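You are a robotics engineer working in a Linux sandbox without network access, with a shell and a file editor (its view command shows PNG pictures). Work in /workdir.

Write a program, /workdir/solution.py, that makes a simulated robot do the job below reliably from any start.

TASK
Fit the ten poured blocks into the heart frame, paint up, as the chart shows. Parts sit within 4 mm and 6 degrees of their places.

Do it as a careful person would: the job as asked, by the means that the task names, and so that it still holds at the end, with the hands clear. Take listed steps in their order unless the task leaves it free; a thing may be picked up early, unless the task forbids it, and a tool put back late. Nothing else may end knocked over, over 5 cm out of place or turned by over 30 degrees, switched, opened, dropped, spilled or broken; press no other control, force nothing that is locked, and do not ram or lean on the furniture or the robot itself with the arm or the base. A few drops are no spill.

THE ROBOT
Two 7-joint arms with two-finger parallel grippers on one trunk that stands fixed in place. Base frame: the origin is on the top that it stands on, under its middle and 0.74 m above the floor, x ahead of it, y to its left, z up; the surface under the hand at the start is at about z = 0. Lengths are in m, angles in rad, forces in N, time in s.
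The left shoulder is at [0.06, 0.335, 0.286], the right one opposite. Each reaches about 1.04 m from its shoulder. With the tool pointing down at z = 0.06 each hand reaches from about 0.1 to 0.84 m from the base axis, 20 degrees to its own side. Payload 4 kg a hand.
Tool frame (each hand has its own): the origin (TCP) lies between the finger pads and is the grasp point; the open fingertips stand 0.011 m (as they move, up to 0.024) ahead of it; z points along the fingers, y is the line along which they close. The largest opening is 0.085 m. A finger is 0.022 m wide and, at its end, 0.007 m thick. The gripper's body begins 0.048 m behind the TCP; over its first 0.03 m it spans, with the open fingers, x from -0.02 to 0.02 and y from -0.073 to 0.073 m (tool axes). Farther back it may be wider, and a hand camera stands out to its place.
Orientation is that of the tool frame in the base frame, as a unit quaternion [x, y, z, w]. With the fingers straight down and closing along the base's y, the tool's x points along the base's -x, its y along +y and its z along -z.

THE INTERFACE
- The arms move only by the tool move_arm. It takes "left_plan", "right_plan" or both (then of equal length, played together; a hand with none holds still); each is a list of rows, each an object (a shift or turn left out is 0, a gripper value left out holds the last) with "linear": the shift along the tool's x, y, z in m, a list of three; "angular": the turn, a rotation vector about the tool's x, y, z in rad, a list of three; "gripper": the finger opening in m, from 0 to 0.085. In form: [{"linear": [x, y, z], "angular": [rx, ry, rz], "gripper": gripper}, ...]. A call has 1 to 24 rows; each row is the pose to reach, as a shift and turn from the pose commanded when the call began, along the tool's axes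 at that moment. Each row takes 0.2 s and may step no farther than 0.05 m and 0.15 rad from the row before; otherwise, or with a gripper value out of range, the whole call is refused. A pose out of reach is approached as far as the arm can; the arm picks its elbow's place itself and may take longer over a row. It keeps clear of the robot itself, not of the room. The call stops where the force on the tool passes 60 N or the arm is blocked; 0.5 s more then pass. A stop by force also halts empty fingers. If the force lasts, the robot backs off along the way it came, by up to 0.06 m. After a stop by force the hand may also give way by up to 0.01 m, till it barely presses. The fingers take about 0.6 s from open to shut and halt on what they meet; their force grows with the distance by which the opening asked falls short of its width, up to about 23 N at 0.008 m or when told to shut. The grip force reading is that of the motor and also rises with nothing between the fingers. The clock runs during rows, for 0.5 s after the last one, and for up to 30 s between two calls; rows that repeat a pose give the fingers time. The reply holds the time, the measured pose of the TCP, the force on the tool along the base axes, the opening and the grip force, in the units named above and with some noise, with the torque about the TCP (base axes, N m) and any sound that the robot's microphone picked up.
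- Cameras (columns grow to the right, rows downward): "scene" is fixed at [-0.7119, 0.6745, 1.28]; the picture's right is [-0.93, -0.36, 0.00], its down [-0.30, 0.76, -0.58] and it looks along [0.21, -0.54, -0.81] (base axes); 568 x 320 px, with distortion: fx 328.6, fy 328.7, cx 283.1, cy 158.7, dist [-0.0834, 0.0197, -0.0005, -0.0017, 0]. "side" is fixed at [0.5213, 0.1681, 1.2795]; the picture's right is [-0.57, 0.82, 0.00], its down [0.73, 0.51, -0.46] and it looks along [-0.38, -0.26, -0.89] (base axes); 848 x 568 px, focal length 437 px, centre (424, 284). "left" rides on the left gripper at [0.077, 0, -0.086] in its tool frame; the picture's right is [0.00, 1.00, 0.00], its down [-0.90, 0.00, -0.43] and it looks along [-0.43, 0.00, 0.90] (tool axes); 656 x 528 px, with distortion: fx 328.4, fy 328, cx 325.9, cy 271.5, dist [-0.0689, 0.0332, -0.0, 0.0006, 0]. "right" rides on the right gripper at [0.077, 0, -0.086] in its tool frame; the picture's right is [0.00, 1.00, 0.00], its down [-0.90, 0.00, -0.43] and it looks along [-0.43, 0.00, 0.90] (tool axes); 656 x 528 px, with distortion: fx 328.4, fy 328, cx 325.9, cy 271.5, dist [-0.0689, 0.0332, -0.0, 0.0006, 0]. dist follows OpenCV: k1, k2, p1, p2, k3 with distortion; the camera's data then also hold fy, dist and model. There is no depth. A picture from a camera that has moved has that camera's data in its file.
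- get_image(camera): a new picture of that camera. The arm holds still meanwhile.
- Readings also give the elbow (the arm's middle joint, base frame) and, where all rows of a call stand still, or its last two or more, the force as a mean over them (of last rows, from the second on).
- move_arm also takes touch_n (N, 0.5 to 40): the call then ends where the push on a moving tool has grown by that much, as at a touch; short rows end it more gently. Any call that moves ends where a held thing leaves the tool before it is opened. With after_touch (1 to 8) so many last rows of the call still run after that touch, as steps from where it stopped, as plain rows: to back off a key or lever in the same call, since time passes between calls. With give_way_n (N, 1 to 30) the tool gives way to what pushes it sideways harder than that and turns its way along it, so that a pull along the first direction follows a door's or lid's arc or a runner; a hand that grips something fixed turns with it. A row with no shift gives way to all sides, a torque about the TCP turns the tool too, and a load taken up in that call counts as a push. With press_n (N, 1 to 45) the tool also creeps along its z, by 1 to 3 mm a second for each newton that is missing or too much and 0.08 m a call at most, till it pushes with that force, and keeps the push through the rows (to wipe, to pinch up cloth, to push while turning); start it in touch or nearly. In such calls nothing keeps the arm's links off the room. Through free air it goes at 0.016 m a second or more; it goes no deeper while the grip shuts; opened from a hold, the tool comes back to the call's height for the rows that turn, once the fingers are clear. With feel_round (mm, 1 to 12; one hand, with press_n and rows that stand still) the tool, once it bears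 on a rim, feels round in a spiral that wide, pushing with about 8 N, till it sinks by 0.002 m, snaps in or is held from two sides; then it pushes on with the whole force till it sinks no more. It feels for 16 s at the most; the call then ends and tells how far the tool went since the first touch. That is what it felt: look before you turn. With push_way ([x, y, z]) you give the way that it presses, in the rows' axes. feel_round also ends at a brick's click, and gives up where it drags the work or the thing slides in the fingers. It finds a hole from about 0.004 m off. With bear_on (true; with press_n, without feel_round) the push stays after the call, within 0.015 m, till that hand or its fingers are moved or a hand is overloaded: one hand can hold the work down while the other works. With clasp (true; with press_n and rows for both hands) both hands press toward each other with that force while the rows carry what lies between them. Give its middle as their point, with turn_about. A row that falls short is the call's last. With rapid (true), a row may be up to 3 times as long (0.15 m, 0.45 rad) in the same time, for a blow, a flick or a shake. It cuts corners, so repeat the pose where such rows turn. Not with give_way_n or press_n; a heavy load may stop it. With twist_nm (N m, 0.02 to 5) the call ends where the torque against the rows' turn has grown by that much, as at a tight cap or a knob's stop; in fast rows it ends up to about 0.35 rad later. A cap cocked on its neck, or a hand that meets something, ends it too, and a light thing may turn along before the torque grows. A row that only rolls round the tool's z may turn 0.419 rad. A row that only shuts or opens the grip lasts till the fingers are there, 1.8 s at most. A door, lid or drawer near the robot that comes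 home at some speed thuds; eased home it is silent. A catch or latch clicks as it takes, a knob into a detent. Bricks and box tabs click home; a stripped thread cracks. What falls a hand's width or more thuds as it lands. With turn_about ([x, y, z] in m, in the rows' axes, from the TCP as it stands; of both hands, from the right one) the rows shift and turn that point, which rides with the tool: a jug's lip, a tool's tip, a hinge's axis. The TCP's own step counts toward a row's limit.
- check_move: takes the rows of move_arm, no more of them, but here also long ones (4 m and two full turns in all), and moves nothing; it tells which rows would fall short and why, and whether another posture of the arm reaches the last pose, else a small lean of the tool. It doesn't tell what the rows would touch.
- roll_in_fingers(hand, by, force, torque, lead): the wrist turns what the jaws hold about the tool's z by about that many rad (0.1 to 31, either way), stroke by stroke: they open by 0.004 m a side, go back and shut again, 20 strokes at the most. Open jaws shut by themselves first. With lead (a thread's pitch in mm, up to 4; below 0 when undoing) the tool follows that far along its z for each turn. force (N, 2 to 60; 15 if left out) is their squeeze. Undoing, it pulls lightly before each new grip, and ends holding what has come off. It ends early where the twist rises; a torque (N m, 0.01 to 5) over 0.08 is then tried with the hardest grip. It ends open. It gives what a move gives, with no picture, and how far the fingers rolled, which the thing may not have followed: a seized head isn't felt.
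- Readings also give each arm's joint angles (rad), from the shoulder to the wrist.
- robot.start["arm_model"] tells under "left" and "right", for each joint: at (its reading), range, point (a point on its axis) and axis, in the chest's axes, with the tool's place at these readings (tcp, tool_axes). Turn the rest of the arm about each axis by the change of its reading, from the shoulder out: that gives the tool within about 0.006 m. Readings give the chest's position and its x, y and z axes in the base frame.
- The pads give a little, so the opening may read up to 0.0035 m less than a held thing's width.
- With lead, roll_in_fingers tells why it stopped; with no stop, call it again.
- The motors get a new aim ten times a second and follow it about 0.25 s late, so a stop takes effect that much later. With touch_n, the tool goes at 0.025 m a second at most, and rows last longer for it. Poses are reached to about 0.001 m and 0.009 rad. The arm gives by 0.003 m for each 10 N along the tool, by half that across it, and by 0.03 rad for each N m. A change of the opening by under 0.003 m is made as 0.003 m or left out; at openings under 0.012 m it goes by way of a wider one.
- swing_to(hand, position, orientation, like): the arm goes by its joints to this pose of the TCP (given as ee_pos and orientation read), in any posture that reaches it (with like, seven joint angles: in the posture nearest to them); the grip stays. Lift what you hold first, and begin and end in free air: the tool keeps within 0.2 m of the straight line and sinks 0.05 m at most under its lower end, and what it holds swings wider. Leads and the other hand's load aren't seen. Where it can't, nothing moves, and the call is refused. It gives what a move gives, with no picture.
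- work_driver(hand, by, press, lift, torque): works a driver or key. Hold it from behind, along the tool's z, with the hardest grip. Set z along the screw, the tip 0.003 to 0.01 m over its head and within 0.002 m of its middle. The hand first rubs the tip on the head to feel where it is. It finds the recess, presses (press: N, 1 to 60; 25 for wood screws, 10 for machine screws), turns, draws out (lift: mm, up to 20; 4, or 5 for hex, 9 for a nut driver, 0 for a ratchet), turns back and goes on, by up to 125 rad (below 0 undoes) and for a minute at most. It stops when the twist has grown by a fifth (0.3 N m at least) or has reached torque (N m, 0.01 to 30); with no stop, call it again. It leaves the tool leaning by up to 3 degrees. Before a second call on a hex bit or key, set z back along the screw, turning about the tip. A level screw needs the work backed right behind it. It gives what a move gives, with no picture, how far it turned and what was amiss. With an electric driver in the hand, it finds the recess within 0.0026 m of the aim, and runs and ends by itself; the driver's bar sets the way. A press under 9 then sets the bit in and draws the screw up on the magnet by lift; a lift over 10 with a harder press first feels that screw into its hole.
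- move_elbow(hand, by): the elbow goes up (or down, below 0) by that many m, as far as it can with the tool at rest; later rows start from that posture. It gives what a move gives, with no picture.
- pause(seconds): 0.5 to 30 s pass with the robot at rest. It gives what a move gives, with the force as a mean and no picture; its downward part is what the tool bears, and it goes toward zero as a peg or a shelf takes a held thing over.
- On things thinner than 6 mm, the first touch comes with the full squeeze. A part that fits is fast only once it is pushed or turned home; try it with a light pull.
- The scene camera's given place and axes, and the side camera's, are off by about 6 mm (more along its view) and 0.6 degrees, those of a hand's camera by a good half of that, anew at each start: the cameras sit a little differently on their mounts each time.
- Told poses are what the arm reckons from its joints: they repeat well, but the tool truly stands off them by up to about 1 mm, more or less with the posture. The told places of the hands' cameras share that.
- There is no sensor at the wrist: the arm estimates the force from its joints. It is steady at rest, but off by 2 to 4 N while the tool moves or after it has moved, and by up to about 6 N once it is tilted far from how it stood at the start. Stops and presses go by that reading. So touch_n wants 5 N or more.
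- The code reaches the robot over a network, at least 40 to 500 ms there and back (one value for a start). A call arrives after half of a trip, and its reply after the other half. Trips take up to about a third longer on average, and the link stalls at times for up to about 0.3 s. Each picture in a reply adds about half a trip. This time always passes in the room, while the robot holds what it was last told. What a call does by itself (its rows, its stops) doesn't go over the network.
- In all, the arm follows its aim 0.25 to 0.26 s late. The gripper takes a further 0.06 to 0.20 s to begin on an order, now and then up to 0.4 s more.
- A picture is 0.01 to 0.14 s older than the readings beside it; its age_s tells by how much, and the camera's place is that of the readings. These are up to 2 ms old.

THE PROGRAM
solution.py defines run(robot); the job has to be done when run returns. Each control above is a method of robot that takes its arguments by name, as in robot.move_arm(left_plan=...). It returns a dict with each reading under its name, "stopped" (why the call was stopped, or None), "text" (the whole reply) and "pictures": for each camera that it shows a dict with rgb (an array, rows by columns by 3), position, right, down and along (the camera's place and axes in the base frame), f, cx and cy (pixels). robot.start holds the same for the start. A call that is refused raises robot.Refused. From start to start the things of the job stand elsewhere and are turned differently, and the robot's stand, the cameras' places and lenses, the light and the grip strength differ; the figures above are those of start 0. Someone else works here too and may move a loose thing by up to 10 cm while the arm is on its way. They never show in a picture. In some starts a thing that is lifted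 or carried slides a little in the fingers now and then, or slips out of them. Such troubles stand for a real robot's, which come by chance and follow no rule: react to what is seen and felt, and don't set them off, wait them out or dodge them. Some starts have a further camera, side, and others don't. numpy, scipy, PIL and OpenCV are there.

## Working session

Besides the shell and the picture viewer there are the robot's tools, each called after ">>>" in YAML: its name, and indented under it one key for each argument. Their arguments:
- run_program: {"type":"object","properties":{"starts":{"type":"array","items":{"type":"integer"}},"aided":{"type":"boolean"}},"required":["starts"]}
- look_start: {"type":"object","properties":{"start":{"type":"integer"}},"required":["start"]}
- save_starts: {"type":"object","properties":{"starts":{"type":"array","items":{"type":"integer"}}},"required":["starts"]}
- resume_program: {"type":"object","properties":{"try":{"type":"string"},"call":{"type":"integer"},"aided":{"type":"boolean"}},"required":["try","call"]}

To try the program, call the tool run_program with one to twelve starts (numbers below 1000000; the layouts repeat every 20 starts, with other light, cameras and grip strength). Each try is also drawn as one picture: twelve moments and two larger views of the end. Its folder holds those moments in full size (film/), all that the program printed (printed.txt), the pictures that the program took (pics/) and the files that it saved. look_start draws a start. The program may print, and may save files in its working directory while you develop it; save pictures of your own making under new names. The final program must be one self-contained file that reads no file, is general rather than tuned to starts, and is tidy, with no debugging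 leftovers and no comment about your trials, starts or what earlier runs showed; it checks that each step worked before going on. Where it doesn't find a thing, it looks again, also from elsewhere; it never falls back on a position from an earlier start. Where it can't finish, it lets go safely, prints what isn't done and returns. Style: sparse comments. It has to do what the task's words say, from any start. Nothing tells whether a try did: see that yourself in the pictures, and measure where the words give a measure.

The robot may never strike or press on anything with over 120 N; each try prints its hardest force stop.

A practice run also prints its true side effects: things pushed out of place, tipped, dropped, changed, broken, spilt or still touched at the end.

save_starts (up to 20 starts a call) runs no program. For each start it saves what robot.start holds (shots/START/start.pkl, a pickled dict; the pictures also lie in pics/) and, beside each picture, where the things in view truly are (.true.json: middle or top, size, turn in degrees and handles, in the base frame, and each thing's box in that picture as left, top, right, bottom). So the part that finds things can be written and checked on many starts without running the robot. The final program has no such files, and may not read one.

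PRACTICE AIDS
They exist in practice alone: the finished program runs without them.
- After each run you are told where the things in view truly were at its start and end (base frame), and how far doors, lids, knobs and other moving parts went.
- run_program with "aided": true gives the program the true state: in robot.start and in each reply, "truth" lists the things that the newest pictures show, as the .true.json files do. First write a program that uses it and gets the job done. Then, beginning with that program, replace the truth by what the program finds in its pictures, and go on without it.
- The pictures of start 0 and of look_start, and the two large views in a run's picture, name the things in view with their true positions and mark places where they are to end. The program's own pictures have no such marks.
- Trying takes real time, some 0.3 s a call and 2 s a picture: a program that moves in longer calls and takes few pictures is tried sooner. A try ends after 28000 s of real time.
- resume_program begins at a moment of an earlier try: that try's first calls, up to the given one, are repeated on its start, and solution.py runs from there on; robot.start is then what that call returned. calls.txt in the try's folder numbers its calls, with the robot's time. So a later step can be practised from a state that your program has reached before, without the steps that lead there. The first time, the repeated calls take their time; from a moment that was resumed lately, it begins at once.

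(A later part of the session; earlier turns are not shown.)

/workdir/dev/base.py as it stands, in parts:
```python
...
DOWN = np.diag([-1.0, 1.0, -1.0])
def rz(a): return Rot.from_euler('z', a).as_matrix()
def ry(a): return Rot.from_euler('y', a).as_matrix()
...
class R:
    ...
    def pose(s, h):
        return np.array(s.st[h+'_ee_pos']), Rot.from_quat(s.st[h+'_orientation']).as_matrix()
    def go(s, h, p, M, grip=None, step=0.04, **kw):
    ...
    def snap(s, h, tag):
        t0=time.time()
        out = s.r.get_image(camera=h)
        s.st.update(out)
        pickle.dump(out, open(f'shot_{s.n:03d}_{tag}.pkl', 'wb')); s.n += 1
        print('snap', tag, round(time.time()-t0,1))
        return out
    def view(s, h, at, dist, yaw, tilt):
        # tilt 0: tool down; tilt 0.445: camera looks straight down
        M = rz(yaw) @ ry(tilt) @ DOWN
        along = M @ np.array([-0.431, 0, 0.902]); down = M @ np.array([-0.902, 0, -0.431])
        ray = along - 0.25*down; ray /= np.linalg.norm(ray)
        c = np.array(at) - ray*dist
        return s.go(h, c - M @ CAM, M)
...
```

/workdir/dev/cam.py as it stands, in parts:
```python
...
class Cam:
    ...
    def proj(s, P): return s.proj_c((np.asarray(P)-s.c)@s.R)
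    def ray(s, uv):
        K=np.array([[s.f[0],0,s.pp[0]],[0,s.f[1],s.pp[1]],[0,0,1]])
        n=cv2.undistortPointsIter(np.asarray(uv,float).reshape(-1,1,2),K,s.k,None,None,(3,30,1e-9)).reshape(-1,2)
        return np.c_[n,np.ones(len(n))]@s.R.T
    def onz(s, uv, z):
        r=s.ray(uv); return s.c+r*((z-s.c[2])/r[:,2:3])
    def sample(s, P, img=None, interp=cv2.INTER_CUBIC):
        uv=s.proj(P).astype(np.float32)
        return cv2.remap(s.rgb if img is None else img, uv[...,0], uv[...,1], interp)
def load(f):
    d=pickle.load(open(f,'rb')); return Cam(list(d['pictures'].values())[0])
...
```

View /workdir/v/a.png

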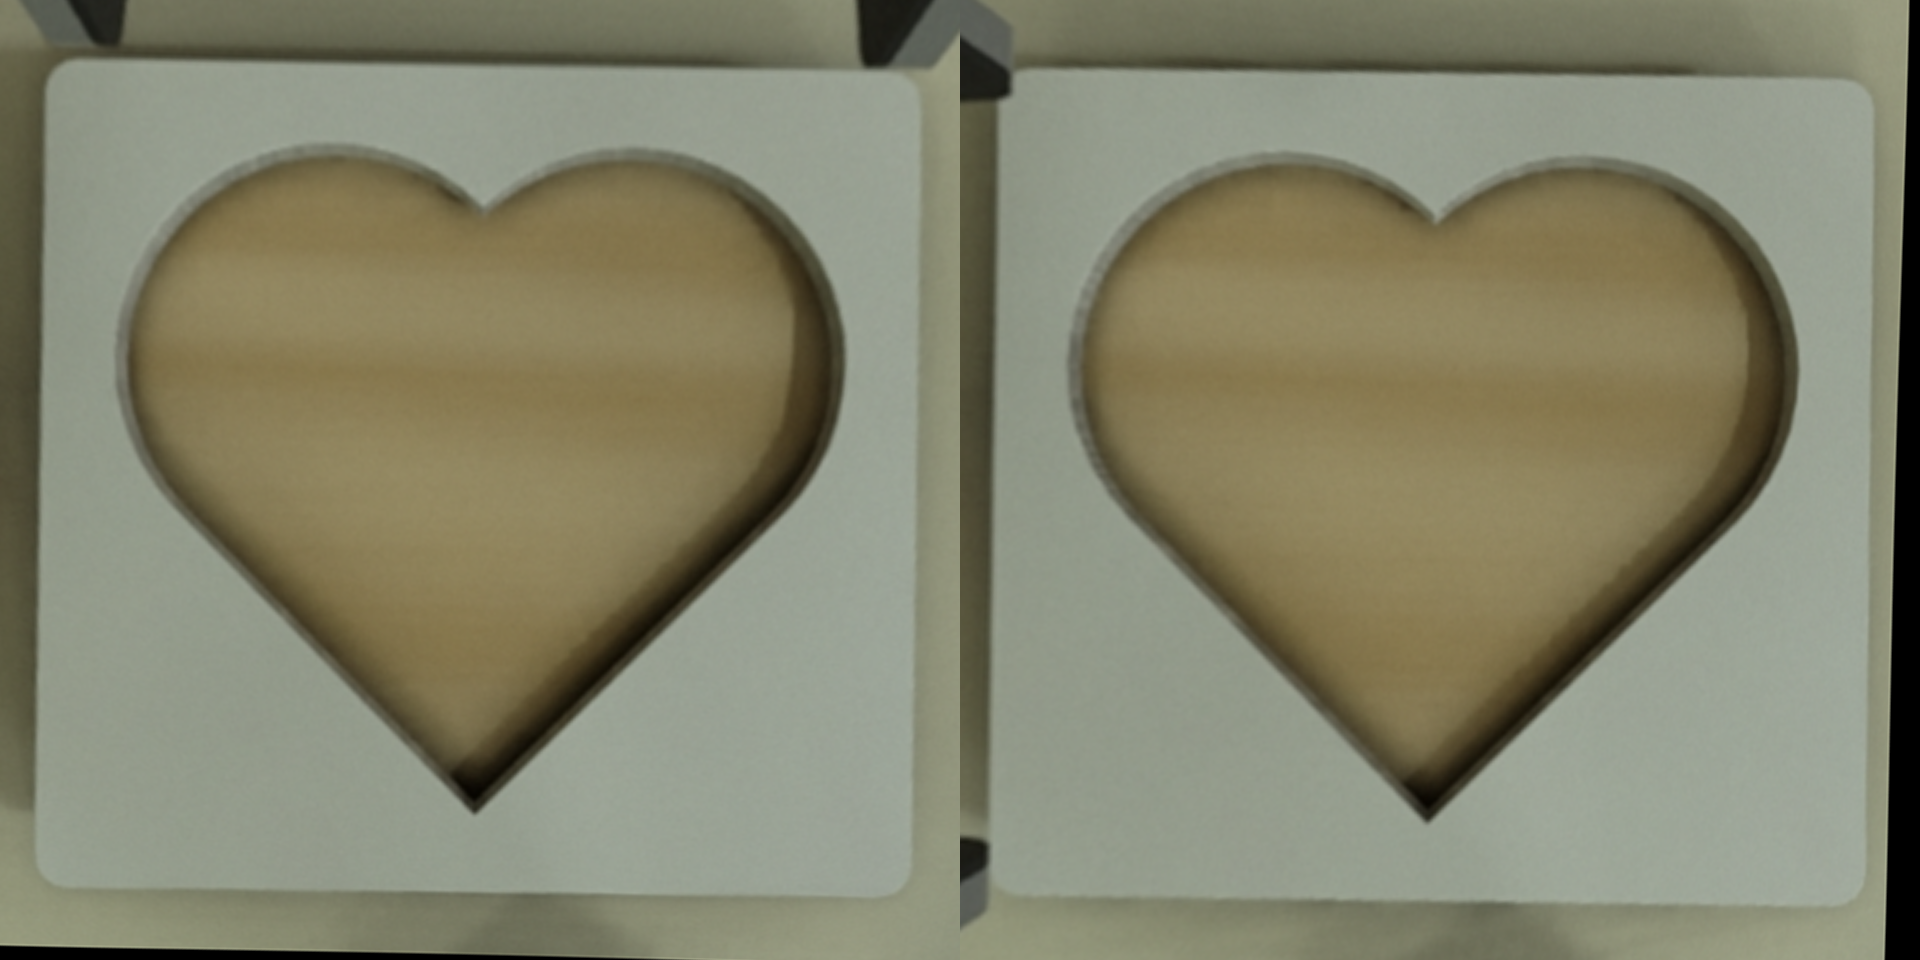

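```bash
cd /workdir; cat dev/base.py > solution.py; cat >> solution.py <<'EOF'
def turn_to(r, h, p, yaw, cur):
    # vertical tool, the long way round if need be
    p0, _ = r.pose(h)
    n = int(np.ceil(abs(yaw - cur) / 2.5)) or 1
    for k in range(1, n + 1):
        r.go(h, p0 + (np.array(p) - p0) * k / n, rz(cur + (yaw - cur) * k / n) @ DOWN)
def run(robot):
    r = R(robot)
    T = robot.start['truth']
    r.go('left', [0.40, 0.35, 0.30], rz(0.8) @ DOWN)
    r.go('right', [0.37, -0.21, 0.25], rz(-0.5) @ DOWN)
    F = np.array([0.368, -0.21, 0.029])
    for yaw, tilt in ((-0.5, 0.2), (-1.3, 0.0), (-2.1, 0.3), (-2.9, 0.0), (-3.7, 0.3), (-4.5, 0.1), (-5.2, -0.2), (-4.0, -0.1), (-2.5, 0.1), (-1.57, -0.2), (-0.5, -0.3)):
        r.view('right', F, 0.24, yaw, tilt); r.snap('right', 'frame')
    r.view('right', F + [0.06, 0.03, 0], 0.14, -0.5, -0.1); r.snap('right', 'wall')
    r.view('right', F + [0.0, -0.07, 0], 0.14, -1.57, -0.3); r.snap('right', 'wall')
    r.view('right', F + [0.0, -0.07, 0], 0.15, -1.57, 0.4); r.snap('right', 'wall')
    r.go('right', [0.37, -0.3, 0.2], rz(-1.0) @ DOWN)
    for i in (1, 3, 9):
        c = np.array(T[i]['centre']); c[2] = T[i]['size'][2]
        r.view('right', c, 0.15, -1.2, 0.35); r.snap('right', f'b{i}')
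        r.view('right', c, 0.15, -2.8, 0.0); r.snap('right', f'b{i}')
        r.view('right', c, 0.15, -4.3, 0.2); r.snap('right', f'b{i}')
        r.view('right', c, 0.15, -2.8, 0.35); r.snap('right', f'b{i}')
        if i == 9:
            r.view('right', c, 0.16, -1.57, -0.6); r.snap('right', f'side{i}')
    c = np.array(T[5]['centre']); c[2] = 0.042
    r.view('right', c, 0.16, -2.0, 0.0); r.snap('right', 'b5')
    r.view('right', c, 0.16, -3.3, -0.1); r.snap('right', 'b5')
    r.view('right', c, 0.16, -4.5, -0.2); r.snap('right', 'b5')
    r.go('right', [0.37, -0.45, 0.25], rz(-2.5) @ DOWN)
    r.go('right', [0.35, -0.1, 0.25], rz(-1.5) @ DOWN)
    for i in (4, 8, 6, 2, 10):
        c = np.array(T[i]['centre']); c[2] = T[i]['size'][2]
        if i == 2: r.go('left', [0.35, 0.6, 0.35], rz(1.3) @ DOWN)
        if i == 10:
            r.go('right', [0.4, 0.1, 0.25], rz(-0.5) @ DOWN)
            r.view('right', c, 0.16, -0.3, 0.1); r.snap('right', f'b{i}')
            r.view('right', c, 0.16, -1.4, 0.2); r.snap('right', f'b{i}')
            continue
        r.view('right', c, 0.16, -0.2, 0.2); r.snap('right', f'b{i}')
        r.view('right', c, 0.16, -1.6, 0.1); r.snap('right', f'b{i}')
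        if i != 8: r.view('right', c, 0.16, -3.0, 0.3); r.snap('right', f'b{i}')
        r.view('right', c, 0.2, -1.6, 0.1)
    r.go('right', [0.35, -0.1, 0.25], rz(-1.5) @ DOWN)
    c = np.array(T[7]['centre']); c[2] = 0.031
    r.view('right', c, 0.16, -2.2, -0.1); r.snap('right', 'b7')
    r.view('right', c, 0.16, -3.1, -0.2); r.snap('right', 'b7')
    r.go('right', [0.33, -0.1, 0.2], rz(-3.14) @ ry(-0.6) @ DOWN); r.snap('right', 'mast')
    r.go('right', [0.35, -0.2, 0.25], rz(-3.14) @ DOWN)
    r.go('left', [0.40, 0.15, 0.22], rz(1.57) @ ry(-0.9) @ DOWN)
    r.go('left', [0.40, 0.2, 0.25], rz(1.57) @ DOWN)
    r.go('left', [0.40, 0.2, 0.25], rz(3.14) @ DOWN)
    r.go('left', [0.40, 0.2, 0.25], rz(4.71) @ DOWN)
    r.go('left', [0.37, 0.03, 0.30], rz(4.71) @ ry(-0.9) @ DOWN); r.snap('left', 'hand')
    r.go('right', [0.35, -0.2, 0.25], rz(-4.71) @ DOWN); r.snap('left', 'hand')
    pickle.dump(r.st, open('st.pkl', 'wb'))
EOF
```

```text
(no output)
```

>>> run_program:
  starts: [0]
  aided: true

```text
start 0: the program ran to its end; ended at 196 s after 113 calls; force stops 0; side effects: none; picture: runs/005_start0/film.png
truly, at the start (base frame, m): heart frame middle [0.368, -0.21, 0.015], turned -89.0 degrees; low poured block middle [0.455, -0.499, 0.01], turned 166.0 degrees; medium poured block middle [0.221, 0.171, 0.016], turned -110.0 degrees; medium poured block middle [0.374, -0.555, 0.016], turned -150.0 degrees; medium poured block middle [0.367, -0.036, 0.016], turned 33.0 degrees; tall poured block middle [0.22, -0.533, 0.021], turned 31.0 degrees; tall poured block middle [0.253, 0.0, 0.021], turned 22.0 degrees; medium poured block middle [0.198, -0.219, 0.016], turned -139.0 degrees; medium poured block middle [0.46, -0.012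, 0.016], turned 109.0 degrees; medium poured block middle [0.3, -0.466, 0.016], turned 18.0 degrees; low poured block middle [0.546, 0.095, 0.01], turned -70.0 degrees; heart chart middle [0.631, -0.199, 0.133], turned -90.0 degrees
truly, at the end (base frame, m): heart frame middle [0.368, -0.21, 0.015], turned -89.0 degrees; low poured block middle [0.455, -0.499, 0.01], turned 166.0 degrees; medium poured block middle [0.221, 0.171, 0.016], turned -110.0 degrees; medium poured block middle [0.374, -0.555, 0.016], turned -150.0 degrees; medium poured block middle [0.367, -0.036, 0.016], turned 33.0 degrees; tall poured block middle [0.22, -0.533, 0.021], turned 31.0 degrees; tall poured block middle [0.253, 0.0, 0.021], turned 22.0 degrees; medium poured block middle [0.198, -0.219, 0.016], turned -139.0 degrees; medium poured block middle [0.46, -0.012, 0.016], turned 109.0 degrees; medium poured block middle [0.3, -0.466, 0.016], turned 18.0 degrees; low poured block middle [0.546, 0.095, 0.01], turned -70.0 degrees; heart chart middle [0.631, -0.201, 0.133], turned -90.0 degrees
0.1  0.25] n 8 err [-0.8  0.5  0.9] [-2.4  6.8 -1.1] t 157.6 F [-1.6, -1.4, -0.8] w 0.0851 q [0.401, 1.199, -1.81, 1.148, 1.304, 1.93, 0.997] None [] 2.2
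go right [0.5956 0.0797 0.0859] n 7 err [ 1.49  0.05 -0.03] [ 2.5 -5.3  4.4] t 159.9 F [-1.4, 0.2, 0.7] w 0.0851 q [0.377, 1.421, -1.532, 0.592, 1.361, 1.7, 1.864] None [] 1.7
snap b10 0.9
go right [0.5559 0.0376 0.0804] n 8 err [ 0.2  -0.29  0.58] [-0.8 -2.8 -1.8] t 162.9 F [0.0, -0.4, 0.3] w 0.0851 q [0.045, 1.382, -1.525, 1.22, 1.288, 1.417, 0.483] None [] 1.8
snap b10 0.9
go right [ 0.35 -0.1   0.25] n 8 err [-0.1  0.6  0.6] [ 4.4 -4.1  2.7] t 165.7 F [0.9, -1.5, 1.0] w 0.0851 q [-0.206, 0.944, -1.806, 1.792, 0.915, 1.623, -0.038] None [] 1.8
go right [ 0.1758 -0.2496  0.1059] n 7 err [12.05 11.76 12.77] [ 1.2  5.  44.6] t 168.6 F [-0.3, 0.7, 0.7] w 0.0851 q [-0.44, 0.569, -1.534, 2.531, 0.759, 0.864, -0.716] None [] 2.7
snap b7 1.0
go right [ 0.1679 -0.2203  0.1093] n 7 err [ 0.2  -0.55  0.17] [0.2 0.3 0.6] t 171.2 F [-0.4, -1.2, 2.1] w 0.0851 q [-0.375, 0.466, -1.237, 2.517, 0.482, 0.668, -1.227] None [] 1.6
snap b7 1.1
go right [ 0.33 -0.1   0.2 ] n 6 err [-0.6  0.2 -0.4] [ 2.4 -1.4  6. ] t 173.7 F [-1.0, -0.8, 0.3] w 0.0851 q [-0.105, 0.899, -1.114, 1.534, 0.298, 1.527, -1.03] None [] 1.9
snap mast 1.1
go right [ 0.35 -0.2   0.25] n 5 err [0.2 0.8 0.5] [ 0.   0.  -7.6] t 176.0 F [-1.3, -0.7, 0.6] w 0.0851 q [-0.656, 0.387, -1.407, 1.929, 0.415, 1.178, -0.909] None [] 1.6
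go left [0.4  0.15 0.22] n 12 err [-2.5  1.3 -1.6] [ 0.1  4.4 -5. ] t 180.3 F [-3.4, 0.8, 0.8] w 0.0851 q [0.742, 0.766, -0.267, 1.447, 0.625, 1.777, 0.422] None [] 3.2
go left [0.4  0.2  0.25] n 7 err [0.1 0.3 0.3] [-1.4 -1.4  2.2] t 182.6 F [-0.3, -0.2, -1.0] w 0.0851 q [0.021, 0.222, -0.412, 1.822, 0.098, 1.115, 1.101] None [] 1.8
go left [0.4  0.2  0.25] n 12 err [ 0.2 -0.8  0.2] [ 4.  -2.  -2.4] t 185.8 F [-1.2, -1.3, 0.3] w 0.0851 q [0.222, 0.204, -0.173, 1.826, 0.044, 1.114, -0.408] None [] 2.3
go left [0.4  0.2  0.25] n 12 err [ 0.  -0.3 -0.8] [-0.  -2.8  5.2] t 189.1 F [-1.5, 1.1, 0.1] w 0.0851 q [0.401, 0.194, 0.047, 1.836, -0.01, 1.108, -1.923] None [] 2.4
go left [0.37 0.03 0.3 ] n 7 err [0.1 0.1 1.1] [ 3.1  2.7 -8.3] t 191.3 F [2.5, 1.6, -0.6] w 0.0851 q [0.136, 0.192, -0.052, 2.089, -1.098, 1.03, -1.058] None [] 1.4
snap hand 1.0
go right [ 0.35 -0.2   0.25] n 12 err [-0.5  0.  -0.5] [-1.4  1.4 -1. ] t 195.0 F [-0.2, -1.2, 0.0] w 0.0851 q [-0.408, 0.188, -0.951, 1.936, 0.171, 1.105, -2.182] None [] 2.7
snap hand 1.0
```

```bash
cd /workdir; ls runs/005_start0/*.pkl | xargs -n1 basename | tr '\n' ' '; cat > dev/mont.py <<'EOF'
import sys,glob; sys.path.insert(0,'dev')
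from cam import *
d=sys.argv[1]; ks=[int(k) for k in sys.argv[2].split(',')]; nc=int(sys.argv[3]); sc=float(sys.argv[4]) if len(sys.argv)>4 else 1
ims=[]
for k in ks:
    im=load(glob.glob(d+f'/shot_{k:03d}*')[0]).rgb[::-1,::-1,::-1].copy()
    im=cv2.resize(im,None,fx=sc,fy=sc,interpolation=cv2.INTER_CUBIC if sc>1 else cv2.INTER_AREA); cv2.putText(im,str(k),(5,25),0,1,(0,255,255),2); ims.append(im)
while len(ims)%nc: ims.append(ims[0]*0)
cv2.imwrite('v/a.png',np.vstack([np.hstack(ims[i:i+nc]) for i in range(0,len(ims),nc)]))
EOF
python3 dev/mont.py runs/005_start0 11,12,13,26,25,27 3
```

```text
shot_000_frame.pkl shot_001_frame.pkl shot_002_frame.pkl shot_003_frame.pkl shot_004_frame.pkl shot_005_frame.pkl shot_006_frame.pkl shot_007_frame.pkl shot_008_frame.pkl shot_009_frame.pkl shot_010_frame.pkl shot_011_wall.pkl shot_012_wall.pkl shot_013_wall.pkl shot_014_b1.pkl shot_015_b1.pkl shot_016_b1.pkl shot_017_b1.pkl shot_018_b3.pkl shot_019_b3.pkl shot_020_b3.pkl shot_021_b3.pkl shot_022_b9.pkl shot_023_b9.pkl shot_024_b9.pkl shot_025_b9.pkl shot_026_side9.pkl shot_027_b5.pkl shot_028_b5.pkl shot_029_b5.pkl shot_030_b4.pkl shot_031_b4.pkl shot_032_b4.pkl shot_033_b8.pkl shot_034_b8.pkl shot_035_b6.pkl shot_036_b6.pkl shot_037_b6.pkl shot_038_b2.pkl shot_039_b2.pkl shot_040_b2.pkl shot_041_b10.pkl shot_042_b10.pkl shot_043_b7.pkl shot_044_b7.pkl shot_045_mast.pkl shot_046_hand.pkl shot_047_hand.pkl st.pkl 
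```

View /workdir/v/a.png

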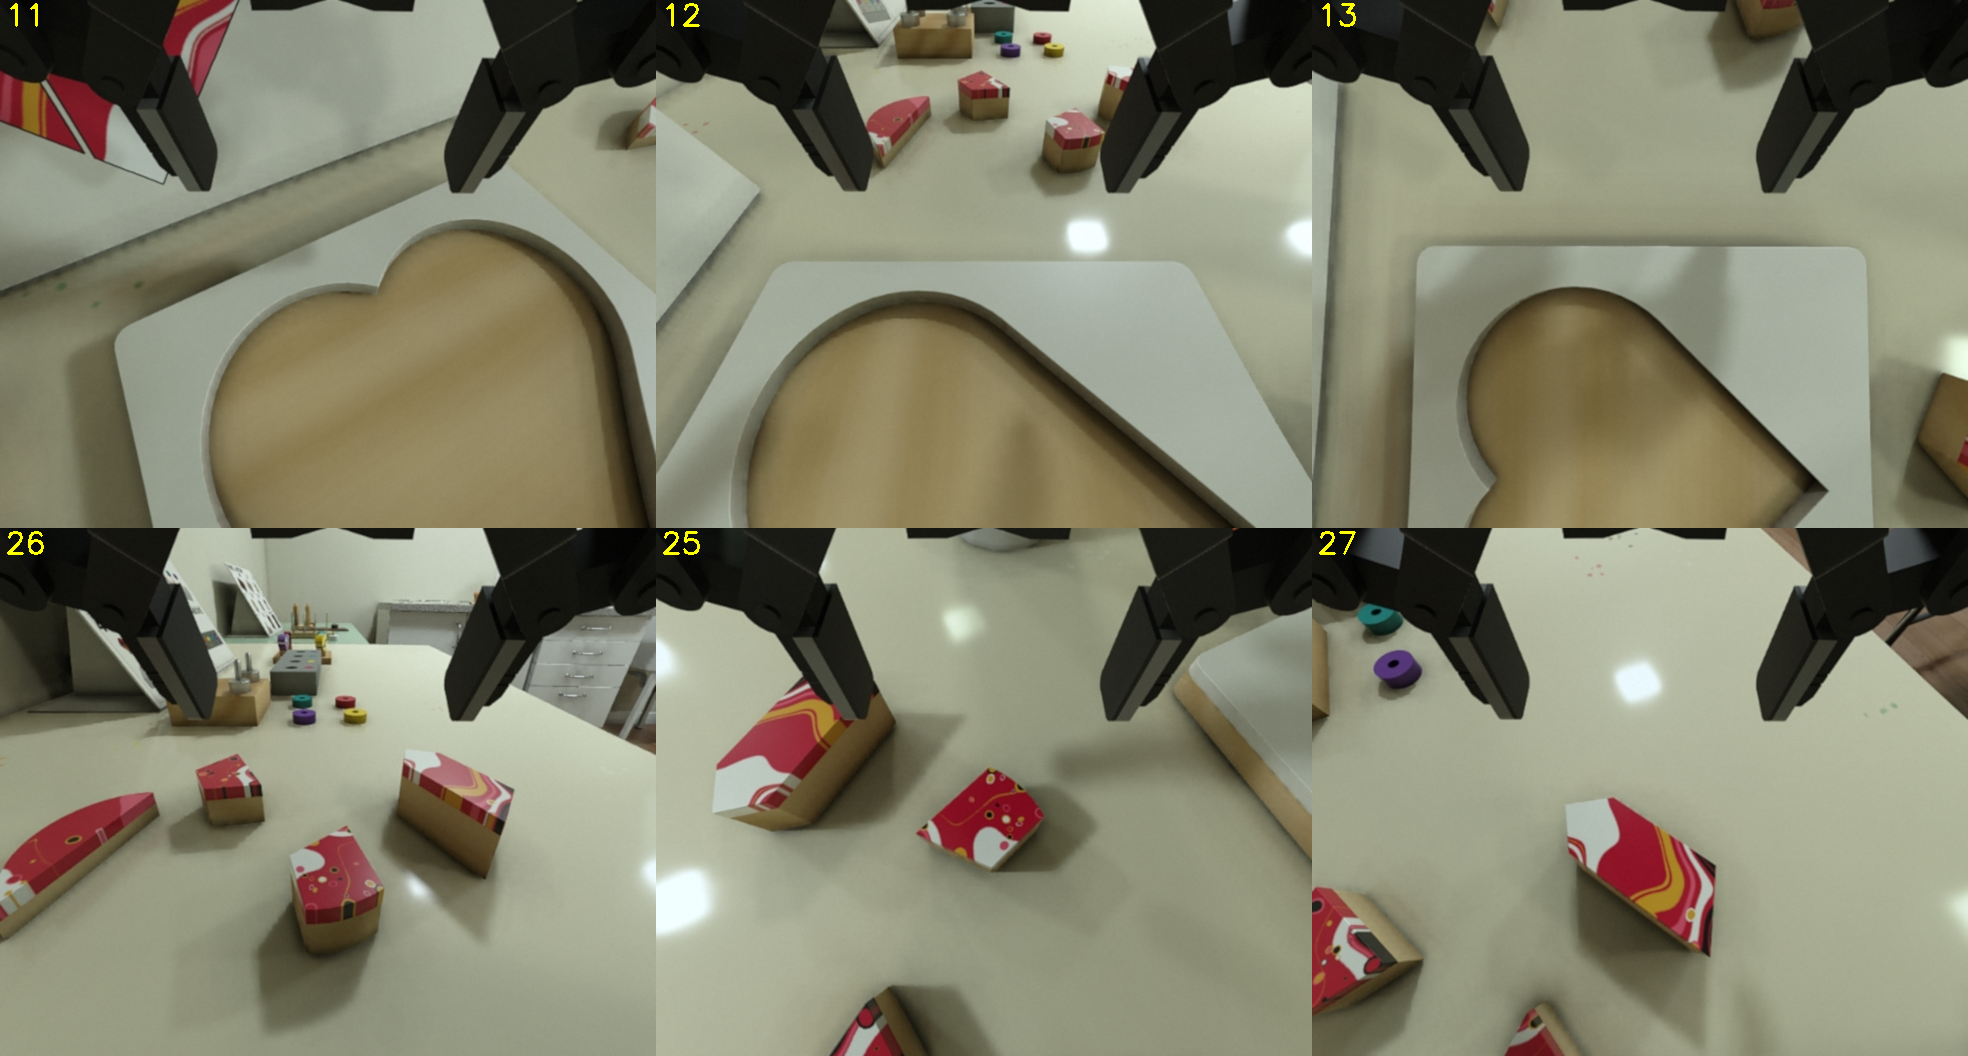

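```bash
cd /workdir; cat > dev/fitframe.py <<'EOF'
import sys,glob; sys.path.insert(0,'dev')
from cam import *
from scipy.optimize import least_squares
from scipy.ndimage import gaussian_filter1d
d='runs/005_start0/'
cams=[load(f) for f in sorted(glob.glob(d+'shot_0*'))[:14]]
def heart(r,cx,cy,ty,n=60):
    c=np.array([cx,cy]); v=np.array([0,ty])-c; L=np.linalg.norm(v)
    a0=np.arctan2(v[1],v[0])+np.arccos(r/L); a1=np.arccos(-cx/r)
    a=np.linspace(a0,a1-0.06,n); N=np.c_[np.cos(a),np.sin(a)]; P=c+r*N
    t=np.linspace(0.05,1,n//2,endpoint=False)[:,None]
    P=np.r_[np.array([0,ty])*(1-t)+P[0]*t,P]; N=np.r_[np.tile(N[0],(n//2,1)),N]
    return np.r_[P,P*[-1,1]],np.r_[N,N*[-1,1]]
def rect(w,h,n=25):
    t=np.linspace(-.88,.88,n); o=np.ones(n)
    P=np.r_[np.c_[t*w,o*h],np.c_[t*w,-o*h],np.c_[o*w,t*h],np.c_[-o*w,t*h]]
    N=np.repeat([[0,-1],[0,1],[-1,0],[1,0]],n,0); return P,N
def model(g):
    P,N=heart(*g[:4]); Q,M=rect(*g[4:6]); return np.r_[P,Q],np.r_[N,M]
def W(P,fp):
    c,s=np.cos(fp[2]),np.sin(fp[2]); return np.stack([fp[0]+c*P[...,0]-s*P[...,1],fp[1]+s*P[...,0]+c*P[...,1],np.full(P.shape[:-1],0.029)],-1)
def corr(c,m):
    k=Cam.__new__(Cam); k.__dict__.update(c.__dict__); k.c=c.c+c.R@m[:3]; k.R=c.R@Rot.from_rotvec(m[3:]).as_matrix(); return k
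def edges(c,P,N,fp,rng):
    s=np.arange(rng+.001,-rng-.001,-0.0001)
    X=W(P[:,None]+N[:,None]*s[None,:,None],fp); I=c.sample(X,c.rgb.astype(np.float32)); uv=c.proj(X)
    white=I[:,:6].mean(1); G=np.linalg.norm(gaussian_filter1d(I,3,axis=1,order=1),axis=2)/np.linalg.norm(white,axis=1)[:,None]*10
    out=[]
    for i in range(len(P)):
        if uv[i].min()<3 or uv[i,:,0].max()>652 or uv[i,:,1].max()>524 or white[i].min()<80 or white[i,0]>white[i,2]*1.12: continue
        g=G[i]; k=[j for j in range(8,len(s)-8) if g[j]>0.07 and g[j]>=g[j-1] and g[j]>g[j+1]]
        if not k: continue
        j=k[0]; dj=0.5*(g[j-1]-g[j+1])/(g[j-1]-2*g[j]+g[j+1])
        out.append((i,*c.proj(W(P[i]+N[i]*(s[j]-dj*1e-4),fp)),g[j]))
    return np.array(out)
g=np.array([.0525,.0375,.029,-.083,.108,.102]); fp=np.array([.368,-.21,np.radians(-89.5)]); m=np.zeros(6); pv=np.zeros((len(cams),6))
for it,rng in enumerate((.005,.004,.002,.0012,.001,.001)):
    P,N=model(g); E=[edges(corr(corr(c,m),v),P,N,fp,rng) for c,v in zip(cams,pv)]
    def res(x,show=False):
        g,fp,m,pv=x[:6],x[6:9],x[9:15],x[15:].reshape(-1,6); P,N=model(g); R=[]
        for c,v,e in zip(cams,pv,E):
            i=e[:,0].astype(int); X=corr(corr(c,m),v).onz(e[:,1:3],0.029)[:,:2]-fp[:2]; cs,sn=np.cos(fp[2]),np.sin(fp[2])
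            X=X@np.array([[cs,-sn],[sn,cs]]); R.append(((X-P[i])*N[i]).sum(1)*1000)
        if show: return R
        return np.r_[np.concatenate(R),(pv*[300,300,300,100,100,100]).ravel()*(1 if it>1 else 10)]
    x=least_squares(res,np.r_[g,fp,m,pv.ravel()],loss='cauchy',f_scale=max(rng*200,.15),x_scale=.001,max_nfev=15).x
    g,fp,m,pv=x[:6],x[6:9],x[9:15],x[15:].reshape(-1,6)
    print((g*1000).round(2),(fp[:2]*1000).round(2),np.degrees(fp[2]).round(2),(m*1000).round(2),np.median(abs(np.concatenate(res(x,True)))).round(3))
print((pv*1000).round(2)); R=res(x,True)
A=np.concatenate([np.c_[e[:,0],r] for e,r in zip(E,R)])
print(np.array([np.median(A[(A[:,0]//5==k),1]) for k in range(56)]).round(2))
np.save('dev/m0.npy',m)
EOF
python3 dev/fitframe.py
```

```text
[ 52.73  37.04  28.95 -82.77 107.75 101.77] [ 366.39 -209.75] -89.3 [ 0.33 -3.98  2.83 -4.73  0.13 -8.46] 0.08
[ 52.77  37.08  28.99 -82.78 107.81 101.82] [ 366.39 -209.77] -89.29 [ 0.31 -3.95  2.71 -4.72  0.28 -8.6 ] 0.078
[  6.93   4.88   3.81 -10.88  14.17  13.38] [ 366.73 -209.83] -89.47 [ 6.0000e-02 -5.1430e+01  2.0332e+02 -5.0900e+00 -1.6100e+00 -5.9500e+00] 0.011
[ 1.56  1.09  0.84 -2.45  3.2   3.02] [ 366.73 -209.93] -89.5 [-5.0000e-02 -5.7000e+01  2.2671e+02 -2.4000e-01 -2.5000e+00 -5.8200e+00] 0.007
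[ 3.04 -1.86  0.99 -1.45  1.81  1.69] [ 366.66 -209.86] -89.5 [-7.0000e-02 -5.7720e+01  2.2977e+02 -4.1000e-01 -2.6100e+00 -5.8000e+00] 0.006/workdir/dev/fitframe.py:27: RuntimeWarning: invalid value encountered in divide
  white=I[:,:6].mean(1); G=np.linalg.norm(gaussian_filter1d(I,3,axis=1,order=1),axis=2)/np.linalg.norm(white,axis=1)[:,None]*10
/workdir/dev/fitframe.py:27: RuntimeWarning: divide by zero encountered in divide
  white=I[:,:6].mean(1); G=np.linalg.norm(gaussian_filter1d(I,3,axis=1,order=1),axis=2)/np.linalg.norm(white,axis=1)[:,None]*10
/workdir/dev/fitframe.py:9: RuntimeWarning: invalid value encountered in arccos
  a0=np.arctan2(v[1],v[0])+np.arccos(r/L); a1=np.arccos(-cx/r)
Traceback (most recent call last):
  File "/workdir/dev/fitframe.py", line 46, in <module>
    x=least_squares(res,np.r_[g,fp,m,pv.ravel()],loss='cauchy',f_scale=max(rng*200,.15),x_scale=.001,max_nfev=15).x
      ~~~~~~~~~~~~~^^^^^^^^^^^^^^^^^^^^^^^^^^^^^^^^^^^^^^^^^^^^^^^^^^^^^^^^^^^^^^^^^^^^^^^^^^^^^^^^^^^^^^^^^^^^^^
  File "/workdir/dev/fitframe.py", line 42, in res
    i=e[:,0].astype(int); X=corr(corr(c,m),v).onz(e[:,1:3],0.029)[:,:2]-fp[:2]; cs,sn=np.cos(fp[2]),np.sin(fp[2])
      ~^^^^^
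IndexError: too many indices for array: array is 1-dimensional, but 2 were indexed
```

```bash
cd /workdir; sed -i 's/R.append(((X-P\[i\])\*N\[i\]).sum(1)\*1000)/R.append(((X-P[i])*N[i]).sum(1)*1000*.108\/g[4])/; s/return np.r_\[np.concatenate(R),/return np.r_[np.concatenate(R),(g[4]-.108)*3e4*np.ones(1)*0,(g[4]-.108)*1e3*np.ones(300),/' dev/fitframe.py; python3 dev/fitframe.py 2>&1 | grep -v Warn
```

```text
  white=I[:,:6].mean(1); G=np.linalg.norm(gaussian_filter1d(I,3,axis=1,order=1),axis=2)/np.linalg.norm(white,axis=1)[:,None]*10
  white=I[:,:6].mean(1); G=np.linalg.norm(gaussian_filter1d(I,3,axis=1,order=1),axis=2)/np.linalg.norm(white,axis=1)[:,None]*10
[ 52.84  37.12  29.01 -82.95 107.99 101.99] [ 366.38 -209.74] -89.31 [ 0.32 -3.85  2.36 -4.72  0.19 -8.41] 0.079
[ 52.86  37.15  29.04 -82.92 108.   101.99] [ 366.37 -209.76] -89.29 [ 0.29 -3.84  2.35 -4.7   0.37 -8.62] 0.078
[ 52.88  37.12  29.06 -82.91 108.   102.  ] [ 366.31 -210.  ] -89.31 [ 0.39 -3.7   2.39 -4.41 -0.14 -8.35] 0.066
[ 52.9   37.11  29.05 -82.91 108.   102.  ] [ 366.34 -210.02] -89.29 [ 0.4  -3.69  2.4  -4.11 -0.04 -8.56] 0.063
[ 52.9   37.1   29.05 -82.92 108.   102.  ] [ 366.35 -210.03] -89.29 [ 0.4  -3.68  2.4  -4.05  0.04 -8.64] 0.062
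[ 52.9   37.1   29.05 -82.92 108.   102.  ] [ 366.35 -210.02] -89.28 [ 0.4  -3.68  2.4  -4.05  0.05 -8.72] 0.062
[[ 0.31  0.6   0.42  2.55 -2.04 -0.28]
 [-0.25 -0.41 -0.29 -2.47  0.24  0.4 ]
 [ 0.57  0.9   0.21  0.93 -1.28  0.73]
 [ 0.27 -0.05 -0.2  -0.66 -0.3  -0.19]
 [ 0.06  0.43  0.23  1.74  0.48  0.39]
 [-0.33  0.4   0.13  2.21  0.44  0.98]
 [ 0.19 -0.44 -0.5   0.13 -0.98  0.52]
 [-0.66 -0.1  -0.15  0.84  2.16  0.69]
 [ 0.23  0.33  0.02 -0.07 -0.23 -0.43]
 [ 0.19 -0.09 -0.07 -0.77  0.1  -1.3 ]
 [-0.32  0.13 -0.01 -0.16  1.02 -0.72]
 [-0.22 -0.26  0.11 -1.13 -0.05 -0.51]
 [ 0.15 -0.59 -0.22 -5.32 -0.44 -0.13]
 [-0.39 -0.3   0.25 -6.3   0.75 -0.27]]
[-0.01  0.01  0.    0.03  0.03  0.04 -0.   -0.03 -0.07 -0.02  0.04  0.07
  0.01  0.04 -0.    0.04 -0.01 -0.05 -0.04  0.    0.01  0.02  0.03  0.02
 -0.01 -0.06  0.04  0.01 -0.04 -0.04 -0.02 -0.   -0.   -0.01 -0.02 -0.02
 -0.   -0.02 -0.01 -0.03  0.06  0.01  0.02  0.    0.01 -0.01  0.01  0.
  0.03  0.02 -0.01  0.05 -0.04 -0.04 -0.02 -0.  ]
```

```bash
cd /workdir; cat > dev/geo.py <<'EOF'
import numpy as np, cv2
R0,CX,CY=52.9,37.1,29.05
def hsdf(P,r=R0,cx=CX,cy=CY):
    x=np.abs(P[...,0])-cx; y=P[...,1]-cy
    return np.where(x+y<0,(x-y)/np.sqrt(2),np.hypot(x,y))-r
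# piece: strip, lower cut, upper cut, height
PIECES=[(-2,None,None,20),(2,None,None,20),(-1,0,None,31),(-1,1,0,31),(-1,None,1,31),(1,3,None,31),(1,4,3,31),(1,None,4,31),(0,2,None,42),(0,None,2,42)]
# g: wall gap, pitch, gap, cutgap, 5x(y,slope)
G0=np.array([1,35.8,1,1, 43,.39, 0,-.33, 7,.51, 39,.46, -3,.51])
def psdf(i,P,g):
    s,lo,hi,h=PIECES[i]; x=P[...,0]-s*g[1]; y=P[...,1]
    D=[hsdf(P)+g[0]]
    if s>-2: D.append(-x-(g[1]-g[2])/2)
    if s<2: D.append(x-(g[1]-g[2])/2)
    for c,sg in ((lo,-1),(hi,1)):
        if c is not None:
            y0,k=g[4+2*c:6+2*c]; D.append(sg*(y-y0-k*x)/np.hypot(1,k)+g[3]/2)
    return np.max(D,0)
def outline(i,g,step=2.0):
    u=np.arange(-95,95,.25); X,Y=np.meshgrid(u,u); m=(psdf(i,np.stack([X,Y],-1),g)<0).astype(np.uint8)
    c=max(cv2.findContours(m,0,1)[0],key=len)[:,0]; P=u[c[::int(step*4)]]
    def grad(P,e=.01): return np.stack([psdf(i,P+d,g)-psdf(i,P-d,g) for d in np.eye(2)*e],-1)/(2*e)
    N=grad(P); P=P-N*psdf(i,P,g)[:,None]; T=N[:,::-1]*[1,-1]
    ok=(abs(psdf(i,P+1.5*T,g))<.08)&(abs(psdf(i,P-1.5*T,g))<.08)&(abs(psdf(i,P+1.5*N,g)-1.5)<.05)&(abs(psdf(i,P-1*N,g)+1)<.05)
    return P[ok],N[ok]
EOF
cat >> dev/cam.py <<'EOF'
def corr(c,m):
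    k=Cam.__new__(Cam); k.__dict__.update(c.__dict__); k.c=c.c+c.R@m[:3]; k.R=c.R@Rot.from_rotvec(m[3:]).as_matrix(); return k
EOF
cat > dev/fitchart.py <<'EOF'
import sys,glob; sys.path.insert(0,'dev')
from cam import *; from geo import *
from scipy.optimize import least_squares
from scipy.ndimage import gaussian_filter1d
np.set_printoptions(linewidth=200,suppress=True)
m=np.load('dev/m0.npy'); d='runs/003_start0/'
cams=[corr(load(d+f'shot_00{k}_chart.pkl'),m) for k in (1,2,3)]
x0,a,yaw=np.load('dev/chartp.npy'); e1=np.array([np.sin(yaw),-np.cos(yaw),0]); e2=np.array([np.cos(a)*np.cos(yaw),np.cos(a)*np.sin(yaw),np.sin(a)])
c3=load(d+'shot_003_chart.pkl')
px=np.array([[563,918],[124,405],[970,400],[553,240],[368,170],[735,166]]); X=np.array([x0,.011,0])+(px[:,:1]*.0003-.02)*e1+(.31-px[:,1:]*.0003)*e2
obj=np.array([[0,-81.5-3],[-93,29],[93,29],[0,66+2],[-39,84],[39,84]])
S=1.36e-3
def Wp(P,p): return p[:3]+S*np.concatenate([P,0*P[...,:1]],-1)@Rot.from_rotvec(p[3:]).as_matrix().T
p=least_squares(lambda p:(cams[2].proj(Wp(obj,p))-c3.proj(X)).ravel(),np.r_[X.mean(0),Rot.from_matrix(np.c_[e1,e2,np.cross(e1,e2)]).as_rotvec()]).x
pp=np.array([p]*3); g=G0.copy(); O=[outline(i,g) for i in range(10)]
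off=np.array([o[0].mean(0)*0.055 for o in O]); lw=0.
def back(c,uv,p):
    R=Rot.from_rotvec(p[3:]).as_matrix(); r=c.ray(uv); t=((p[:3]-c.c)@R[:,2])/(r@R[:,2]); return ((c.c+r*t[:,None]-p[:3])@R)[:,:2]/S
for it,rng in enumerate((3,2.5,2,1.5,1.2,1,.8,.8)):
    O=[outline(i,g) for i in range(10)]; E=[]
    for ci,c in enumerate(cams):
        gray=c.rgb[...,1].astype(np.float32)
        for i,(P,N) in enumerate(O):
            s=np.arange(rng+.5,-rng-.5,-.05); I=c.sample(Wp((P+off[i])[:,None]+N[:,None]*s[:,None],pp[ci]),gray)
            Gd=-gaussian_filter1d(I,2,axis=1,order=1)*20
            for k in range(len(P)):
                q=Gd[k]; j=[j for j in range(10,len(s)-10) if q[j]>30 and q[j]>=q[j-1] and q[j]>q[j+1] and I[k,j-10]>95]
                if j:
                    j=j[0]; dj=.5*(q[j-1]-q[j+1])/(q[j-1]-2*q[j]+q[j+1]); E.append((ci,i,*c.proj(Wp(P[k]+off[i]+N[k]*(s[j]-dj*.05),pp[ci]))))
    E=np.array(E)
    def un(x):
        g=G0.copy(); g[0]=x[0]; g[2]=x[1]; g[3]=x[1]; g[4:]=x[2:12]; g[1]=x[50]; return g,x[12:32].reshape(10,2),x[32:50].reshape(3,6)
    def res(x):
        g,off,pp=un(x); R=[]
        for ci,c in enumerate(cams):
            e=E[E[:,0]==ci]; Q=back(c,e[:,2:],pp[ci])
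            for i in range(10): k=e[:,1]==i; R.append(psdf(i,Q[k]-off[i],g))
        return np.r_[np.concatenate(R),off.mean(0)*10,(g[0]-1)*np.ones(500),(g[2]-1)*np.ones(500)*(it<3),(g[4:]-G0[4:])*.01]
    x=least_squares(res,np.r_[g[0],g[2],g[4:],off.ravel(),pp.ravel(),g[1]],loss='cauchy',f_scale=max(.1,rng/6),x_scale=np.r_[np.ones(32),np.full(18,.001),1],max_nfev=20).x
    g,off,pp=un(x); print(len(E),np.median(abs(res(x)[:len(E)])).round(3),g.round(3))
print(off.round(2)); print(pp.round(4))
for i in range(10):
    u=np.arange(-95,95,.05); X,Y=np.meshgrid(u[::2],u[::2]); M=psdf(i,np.stack([X,Y],-1),g)<0
    print(i,np.ptp(X[M]).round(1),np.ptp(Y[M]).round(1),'cen',X[M].mean().round(1),Y[M].mean().round(1),'box',((X[M].max()+X[M].min())/2).round(1),((Y[M].max()+Y[M].min())/2).round(1))
pickle.dump((g,off,pp,S),open('dev/chartfit.pkl','wb'))
EOF
python3 dev/fitchart.py
```

```text
2250 0.246 [ 0.913 35.923  0.802  0.802 42.917  0.397 -1.559 -0.352  7.032  0.504 37.718  0.499 -2.553  0.618]
2326 0.1 [ 1.004 35.844  1.008  1.008 43.197  0.387 -1.289 -0.358  5.625  0.501 37.649  0.419 -3.97   0.605]
2396 0.094 [ 1.001 35.856  1.013  1.013 43.185  0.385 -1.239 -0.36   5.421  0.501 37.644  0.417 -5.216  0.507]
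2411 0.092 [ 1.005 35.981  1.485  1.485 43.397  0.39  -1.155 -0.36   5.466  0.506 37.757  0.418 -5.392  0.474]
2392 0.092 [ 1.004 35.995  1.548  1.548 43.381  0.388 -1.153 -0.359  5.493  0.505 37.757  0.419 -5.38   0.476]
2404 0.094 [ 1.004 35.997  1.537  1.537 43.418  0.388 -1.128 -0.36   5.453  0.509 37.766  0.418 -5.386  0.474]
2390 0.091 [ 1.003 35.982  1.475  1.475 43.413  0.389 -1.124 -0.36   5.431  0.504 37.722  0.419 -5.391  0.474]
2396 0.088 [ 1.003 35.99   1.517  1.517 43.419  0.389 -1.133 -0.358  5.456  0.504 37.765  0.418 -5.372  0.475]
[[-0.16  0.17]
 [ 0.17  0.28]
 [-0.1   0.24]
 [-0.07 -0.18]
 [-0.1  -0.29]
 [ 0.03  0.22]
 [ 0.09  0.13]
 [ 0.1  -0.12]
 [-0.01  0.06]
 [ 0.03 -0.51]]
[[ 0.5979 -0.1387  0.1269  0.8274 -0.8179 -1.4014]
 [ 0.598  -0.1391  0.1258  0.8236 -0.8174 -1.4022]
 [ 0.5969 -0.1416  0.1272  0.8237 -0.8132 -1.403 ]]
0 34.1 104.4 cen -68.8 28.1 box -71.9 25.6
1 34.1 104.4 cen 68.8 28.1 box 71.8 25.6
2 34.4 43.3 cen -37.1 61.9 box -36.0 59.2
3 34.4 55.6 cen -34.3 21.2 box -36.0 21.4
4 34.4 66.8 cen -34.5 -24.7 box -36.0 -29.2
5 34.4 49.4 cen 35.1 59.1 box 36.0 56.2
6 34.4 56.7 cen 35.9 16.1 box 36.0 15.7
7 34.4 64.5 cen 34.7 -26.8 box 36.0 -30.4
8 34.4 79.2 cen -0.8 39.1 box -0.0 37.3
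9 34.4 94.6 cen 0.6 -34.1 box -0.0 -34.1
```

```bash
cd /workdir; cat > dev/fitblocks.py <<'EOF'
import sys,glob; sys.path.insert(0,'dev')
from cam import *; from geo import *
from scipy.optimize import least_squares
from scipy.ndimage import gaussian_filter1d, map_coordinates
np.set_printoptions(linewidth=200,suppress=True)
m=np.load('dev/m0.npy'); g,off,pp,S=pickle.load(open('dev/chartfit.pkl','rb'))
cc=corr(load('runs/003_start0/shot_001_chart.pkl'),m)
def Wp(P,p,S=S): return p[:3]+S*np.concatenate([P,0*P[...,:1]],-1)@Rot.from_rotvec(p[3:]).as_matrix().T
RES=.25; u=np.arange(-100,100,RES); GX=np.stack(np.meshgrid(u,u),-1)
TEX=cc.sample(Wp(GX,pp[0])).astype(np.float32)
T=json.load(open('shots/0/pics/000_side.true.json'))['things']
ident={1:0,10:1,4:2,3:3,2:4,9:5,8:6,7:7,6:8,5:9}
out=[];ims=[]
for f in sorted(glob.glob('runs/005_start0/shot_*_b*.pkl')):
    b=int(f.split('_b')[-1][:-4]); i=ident[b]; c=corr(load(f),m); h=PIECES[i][3]/1000
    D=psdf(i,GX,g); M=D<0; box=(GX[M].max(0)+GX[M].min(0))/2
    yaw=np.radians(T[b]['yaw']); 
    best=None
    for dy in (0,np.pi):
        R=Rot.from_euler('z',yaw+dy); p=np.r_[np.array(T[b]['centre'][:2]+[h])-R.apply(np.r_[box,0])/1000-[.0015,0,0],0,0,yaw+dy]
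        def pose(x): return np.r_[p[:3]+x[:3]/1000+R.apply(np.r_[box,0])/1000-(Rot.from_rotvec(x[3:]/100)*R).apply(np.r_[box,0])/1000,(Rot.from_rotvec(x[3:]/100)*R).as_rotvec()]
        x=np.zeros(6)
        for sg,fr in ((2,[0,1,5]),(1,[0,1,5]),(.3,[0,1,2,3,4,5])):
            K=(D<-1.2-sg*.5)[::2,::2]; P=GX[::2,::2][K]; t=cv2.GaussianBlur(TEX,(0,0),sg/RES)[::2,::2][K]
            img=cv2.GaussianBlur(c.rgb.astype(np.float32),(0,0),max(sg*2.1,.9))
            Q=(P-box)/40; A=np.stack([np.c_[t[:,k],t[:,k]*Q[:,0],t[:,k]*Q[:,1],np.ones(len(Q)),Q] for k in range(3)]); U=np.linalg.qr(A)[0]
            def res(y):
                xx=x.copy(); xx[fr]=y; uv=c.proj(Wp(P,pose(xx),.001)); I=np.stack([map_coordinates(img[...,k],uv.T[::-1],order=1) for k in range(3)])
                return (I-np.einsum('knj,kj->kn',U,np.einsum('knj,kn->kj',U,I))).ravel()
            r=least_squares(res,x[fr],jac=lambda y:np.stack([(res(y+e)-res(y-e))/.1 for e in np.eye(len(fr))*.05],1),loss='soft_l1',f_scale=5,max_nfev=25); x[fr]=r.x
        if best is None or r.cost<best[0]: best=(r.cost,dy,x.copy(),pose(x),np.std(r.fun))
    _,dy,x,q,sd=best; print(f[-14:],i,round(dy,1),x.round(2),round(sd,1))
    out.append((f,i,q))
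    u2=np.arange(-57,57,RES); V=np.stack(np.meshgrid(u2[140:-140],-u2),-1)+box; im=c.sample(Wp(V,q,.001)).copy()
    im[abs(psdf(i,V,g))<.09]=(0,255,255); ims.append(im)
pickle.dump((out,TEX),open('dev/blockfit.pkl','wb'))
while len(ims)%10: ims.append(ims[0]*0)
cv2.imwrite('v/a.png',np.vstack([np.hstack(ims[i:i+10]) for i in range(0,len(ims),10)])[...,::-1])
EOF
python3 dev/fitblocks.py
```

```text
hot_014_b1.pkl 0 0 [-0.47  1.05 -1.89  1.16 -2.49 -0.73] 5.0
hot_015_b1.pkl 0 3.1 [ -3.68  -8.16 -28.28 -12.63  91.98 -34.27] 8.9
hot_016_b1.pkl 0 0 [-0.22  0.34 -2.11  1.13 -0.3  -0.21] 3.9
hot_017_b1.pkl 0 0 [ 0.35  1.46 -9.17 19.39 -5.91 -0.98] 5.6
hot_018_b3.pkl 3 0 [ 0.55  0.72 -1.41 -2.16 -0.76 -0.07] 4.6
hot_019_b3.pkl 3 0 [ 0.36 -0.06 -2.72 -3.37  5.47 -0.29] 8.9
hot_020_b3.pkl 3 0 [ 0.84  0.21 -1.73  0.05  1.27 -0.11] 2.6
hot_021_b3.pkl 3 0 [ 1.3   0.26 -1.08  2.82  0.34  0.09] 5.1
hot_022_b9.pkl 5 0 [ 0.23  0.06 -0.58 -2.09 -0.   -0.37] 4.4
hot_023_b9.pkl 5 0 [-0.29  0.02 -2.34 -2.71  2.29 -0.22] 8.3
hot_024_b9.pkl 5 0 [-0.23  0.05 -0.8   0.23 -0.59 -0.35] 2.8
hot_025_b9.pkl 5 0 [-0.2   0.07 -0.9   0.29 -0.45 -0.44] 2.9
hot_027_b5.pkl 9 0 [-0.03 -0.31 -1.82  1.25 -1.87 -0.1 ] 2.8
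hot_028_b5.pkl 9 0 [-0.64  0.14 -2.04  0.97 -0.49 -0.08] 6.0
hot_029_b5.pkl 9 0 [ 0.16  1.24 -2.39  0.85  0.55 -0.01] 3.2
hot_030_b4.pkl 2 0 [-0.25  0.56 -0.92 -6.36  6.6  -0.39] 2.2
hot_031_b4.pkl 2 0 [-0.05  0.37 -1.5  -2.37 -2.4  -0.07] 2.2
hot_032_b4.pkl 2 0 [ 0.36  0.31 -1.44 -1.37 -1.59 -0.2 ] 2.5
hot_033_b8.pkl 6 0 [ 0.41  0.6  -1.23 -0.38 -0.55  0.62] 2.6
hot_034_b8.pkl 6 0 [ 0.71  0.53 -1.26  1.14 -0.13  0.69] 2.8
hot_035_b6.pkl 8 0 [ 0.32  0.06 -1.54  0.17  1.69  0.86] 3.1
hot_036_b6.pkl 8 0 [ 0.32  0.11 -1.92 -0.27  0.43  1.06] 2.5
hot_037_b6.pkl 8 0 [ 0.76  0.06 -1.61 -0.94  2.56  0.99] 2.6
hot_038_b2.pkl 4 3.1 [ -3.01  42.93 -85.78 -67.11  -3.82  77.49] 0.6
hot_039_b2.pkl 4 3.1 [  14.47   39.77 -145.39   43.73  -75.    -20.4 ] 0.6
hot_040_b2.pkl 4 3.1 [ -11.15   53.93 -132.13 -124.98  -61.68   48.81] 0.7
ot_041_b10.pkl 1 3.1 [ 10.46 -28.33   7.91 126.02  46.2   46.79] 1.2
ot_042_b10.pkl 1 3.1 [   1.63  -46.99  -55.68  -98.93 -111.27  -16.42] 0.7
hot_043_b7.pkl 7 0 [ 0.06 -0.25 -1.85  0.14  1.03 -0.46] 3.3
hot_044_b7.pkl 7 0 [-0.43  0.24 -1.82 -0.43  0.17 -0.08] 3.0
```

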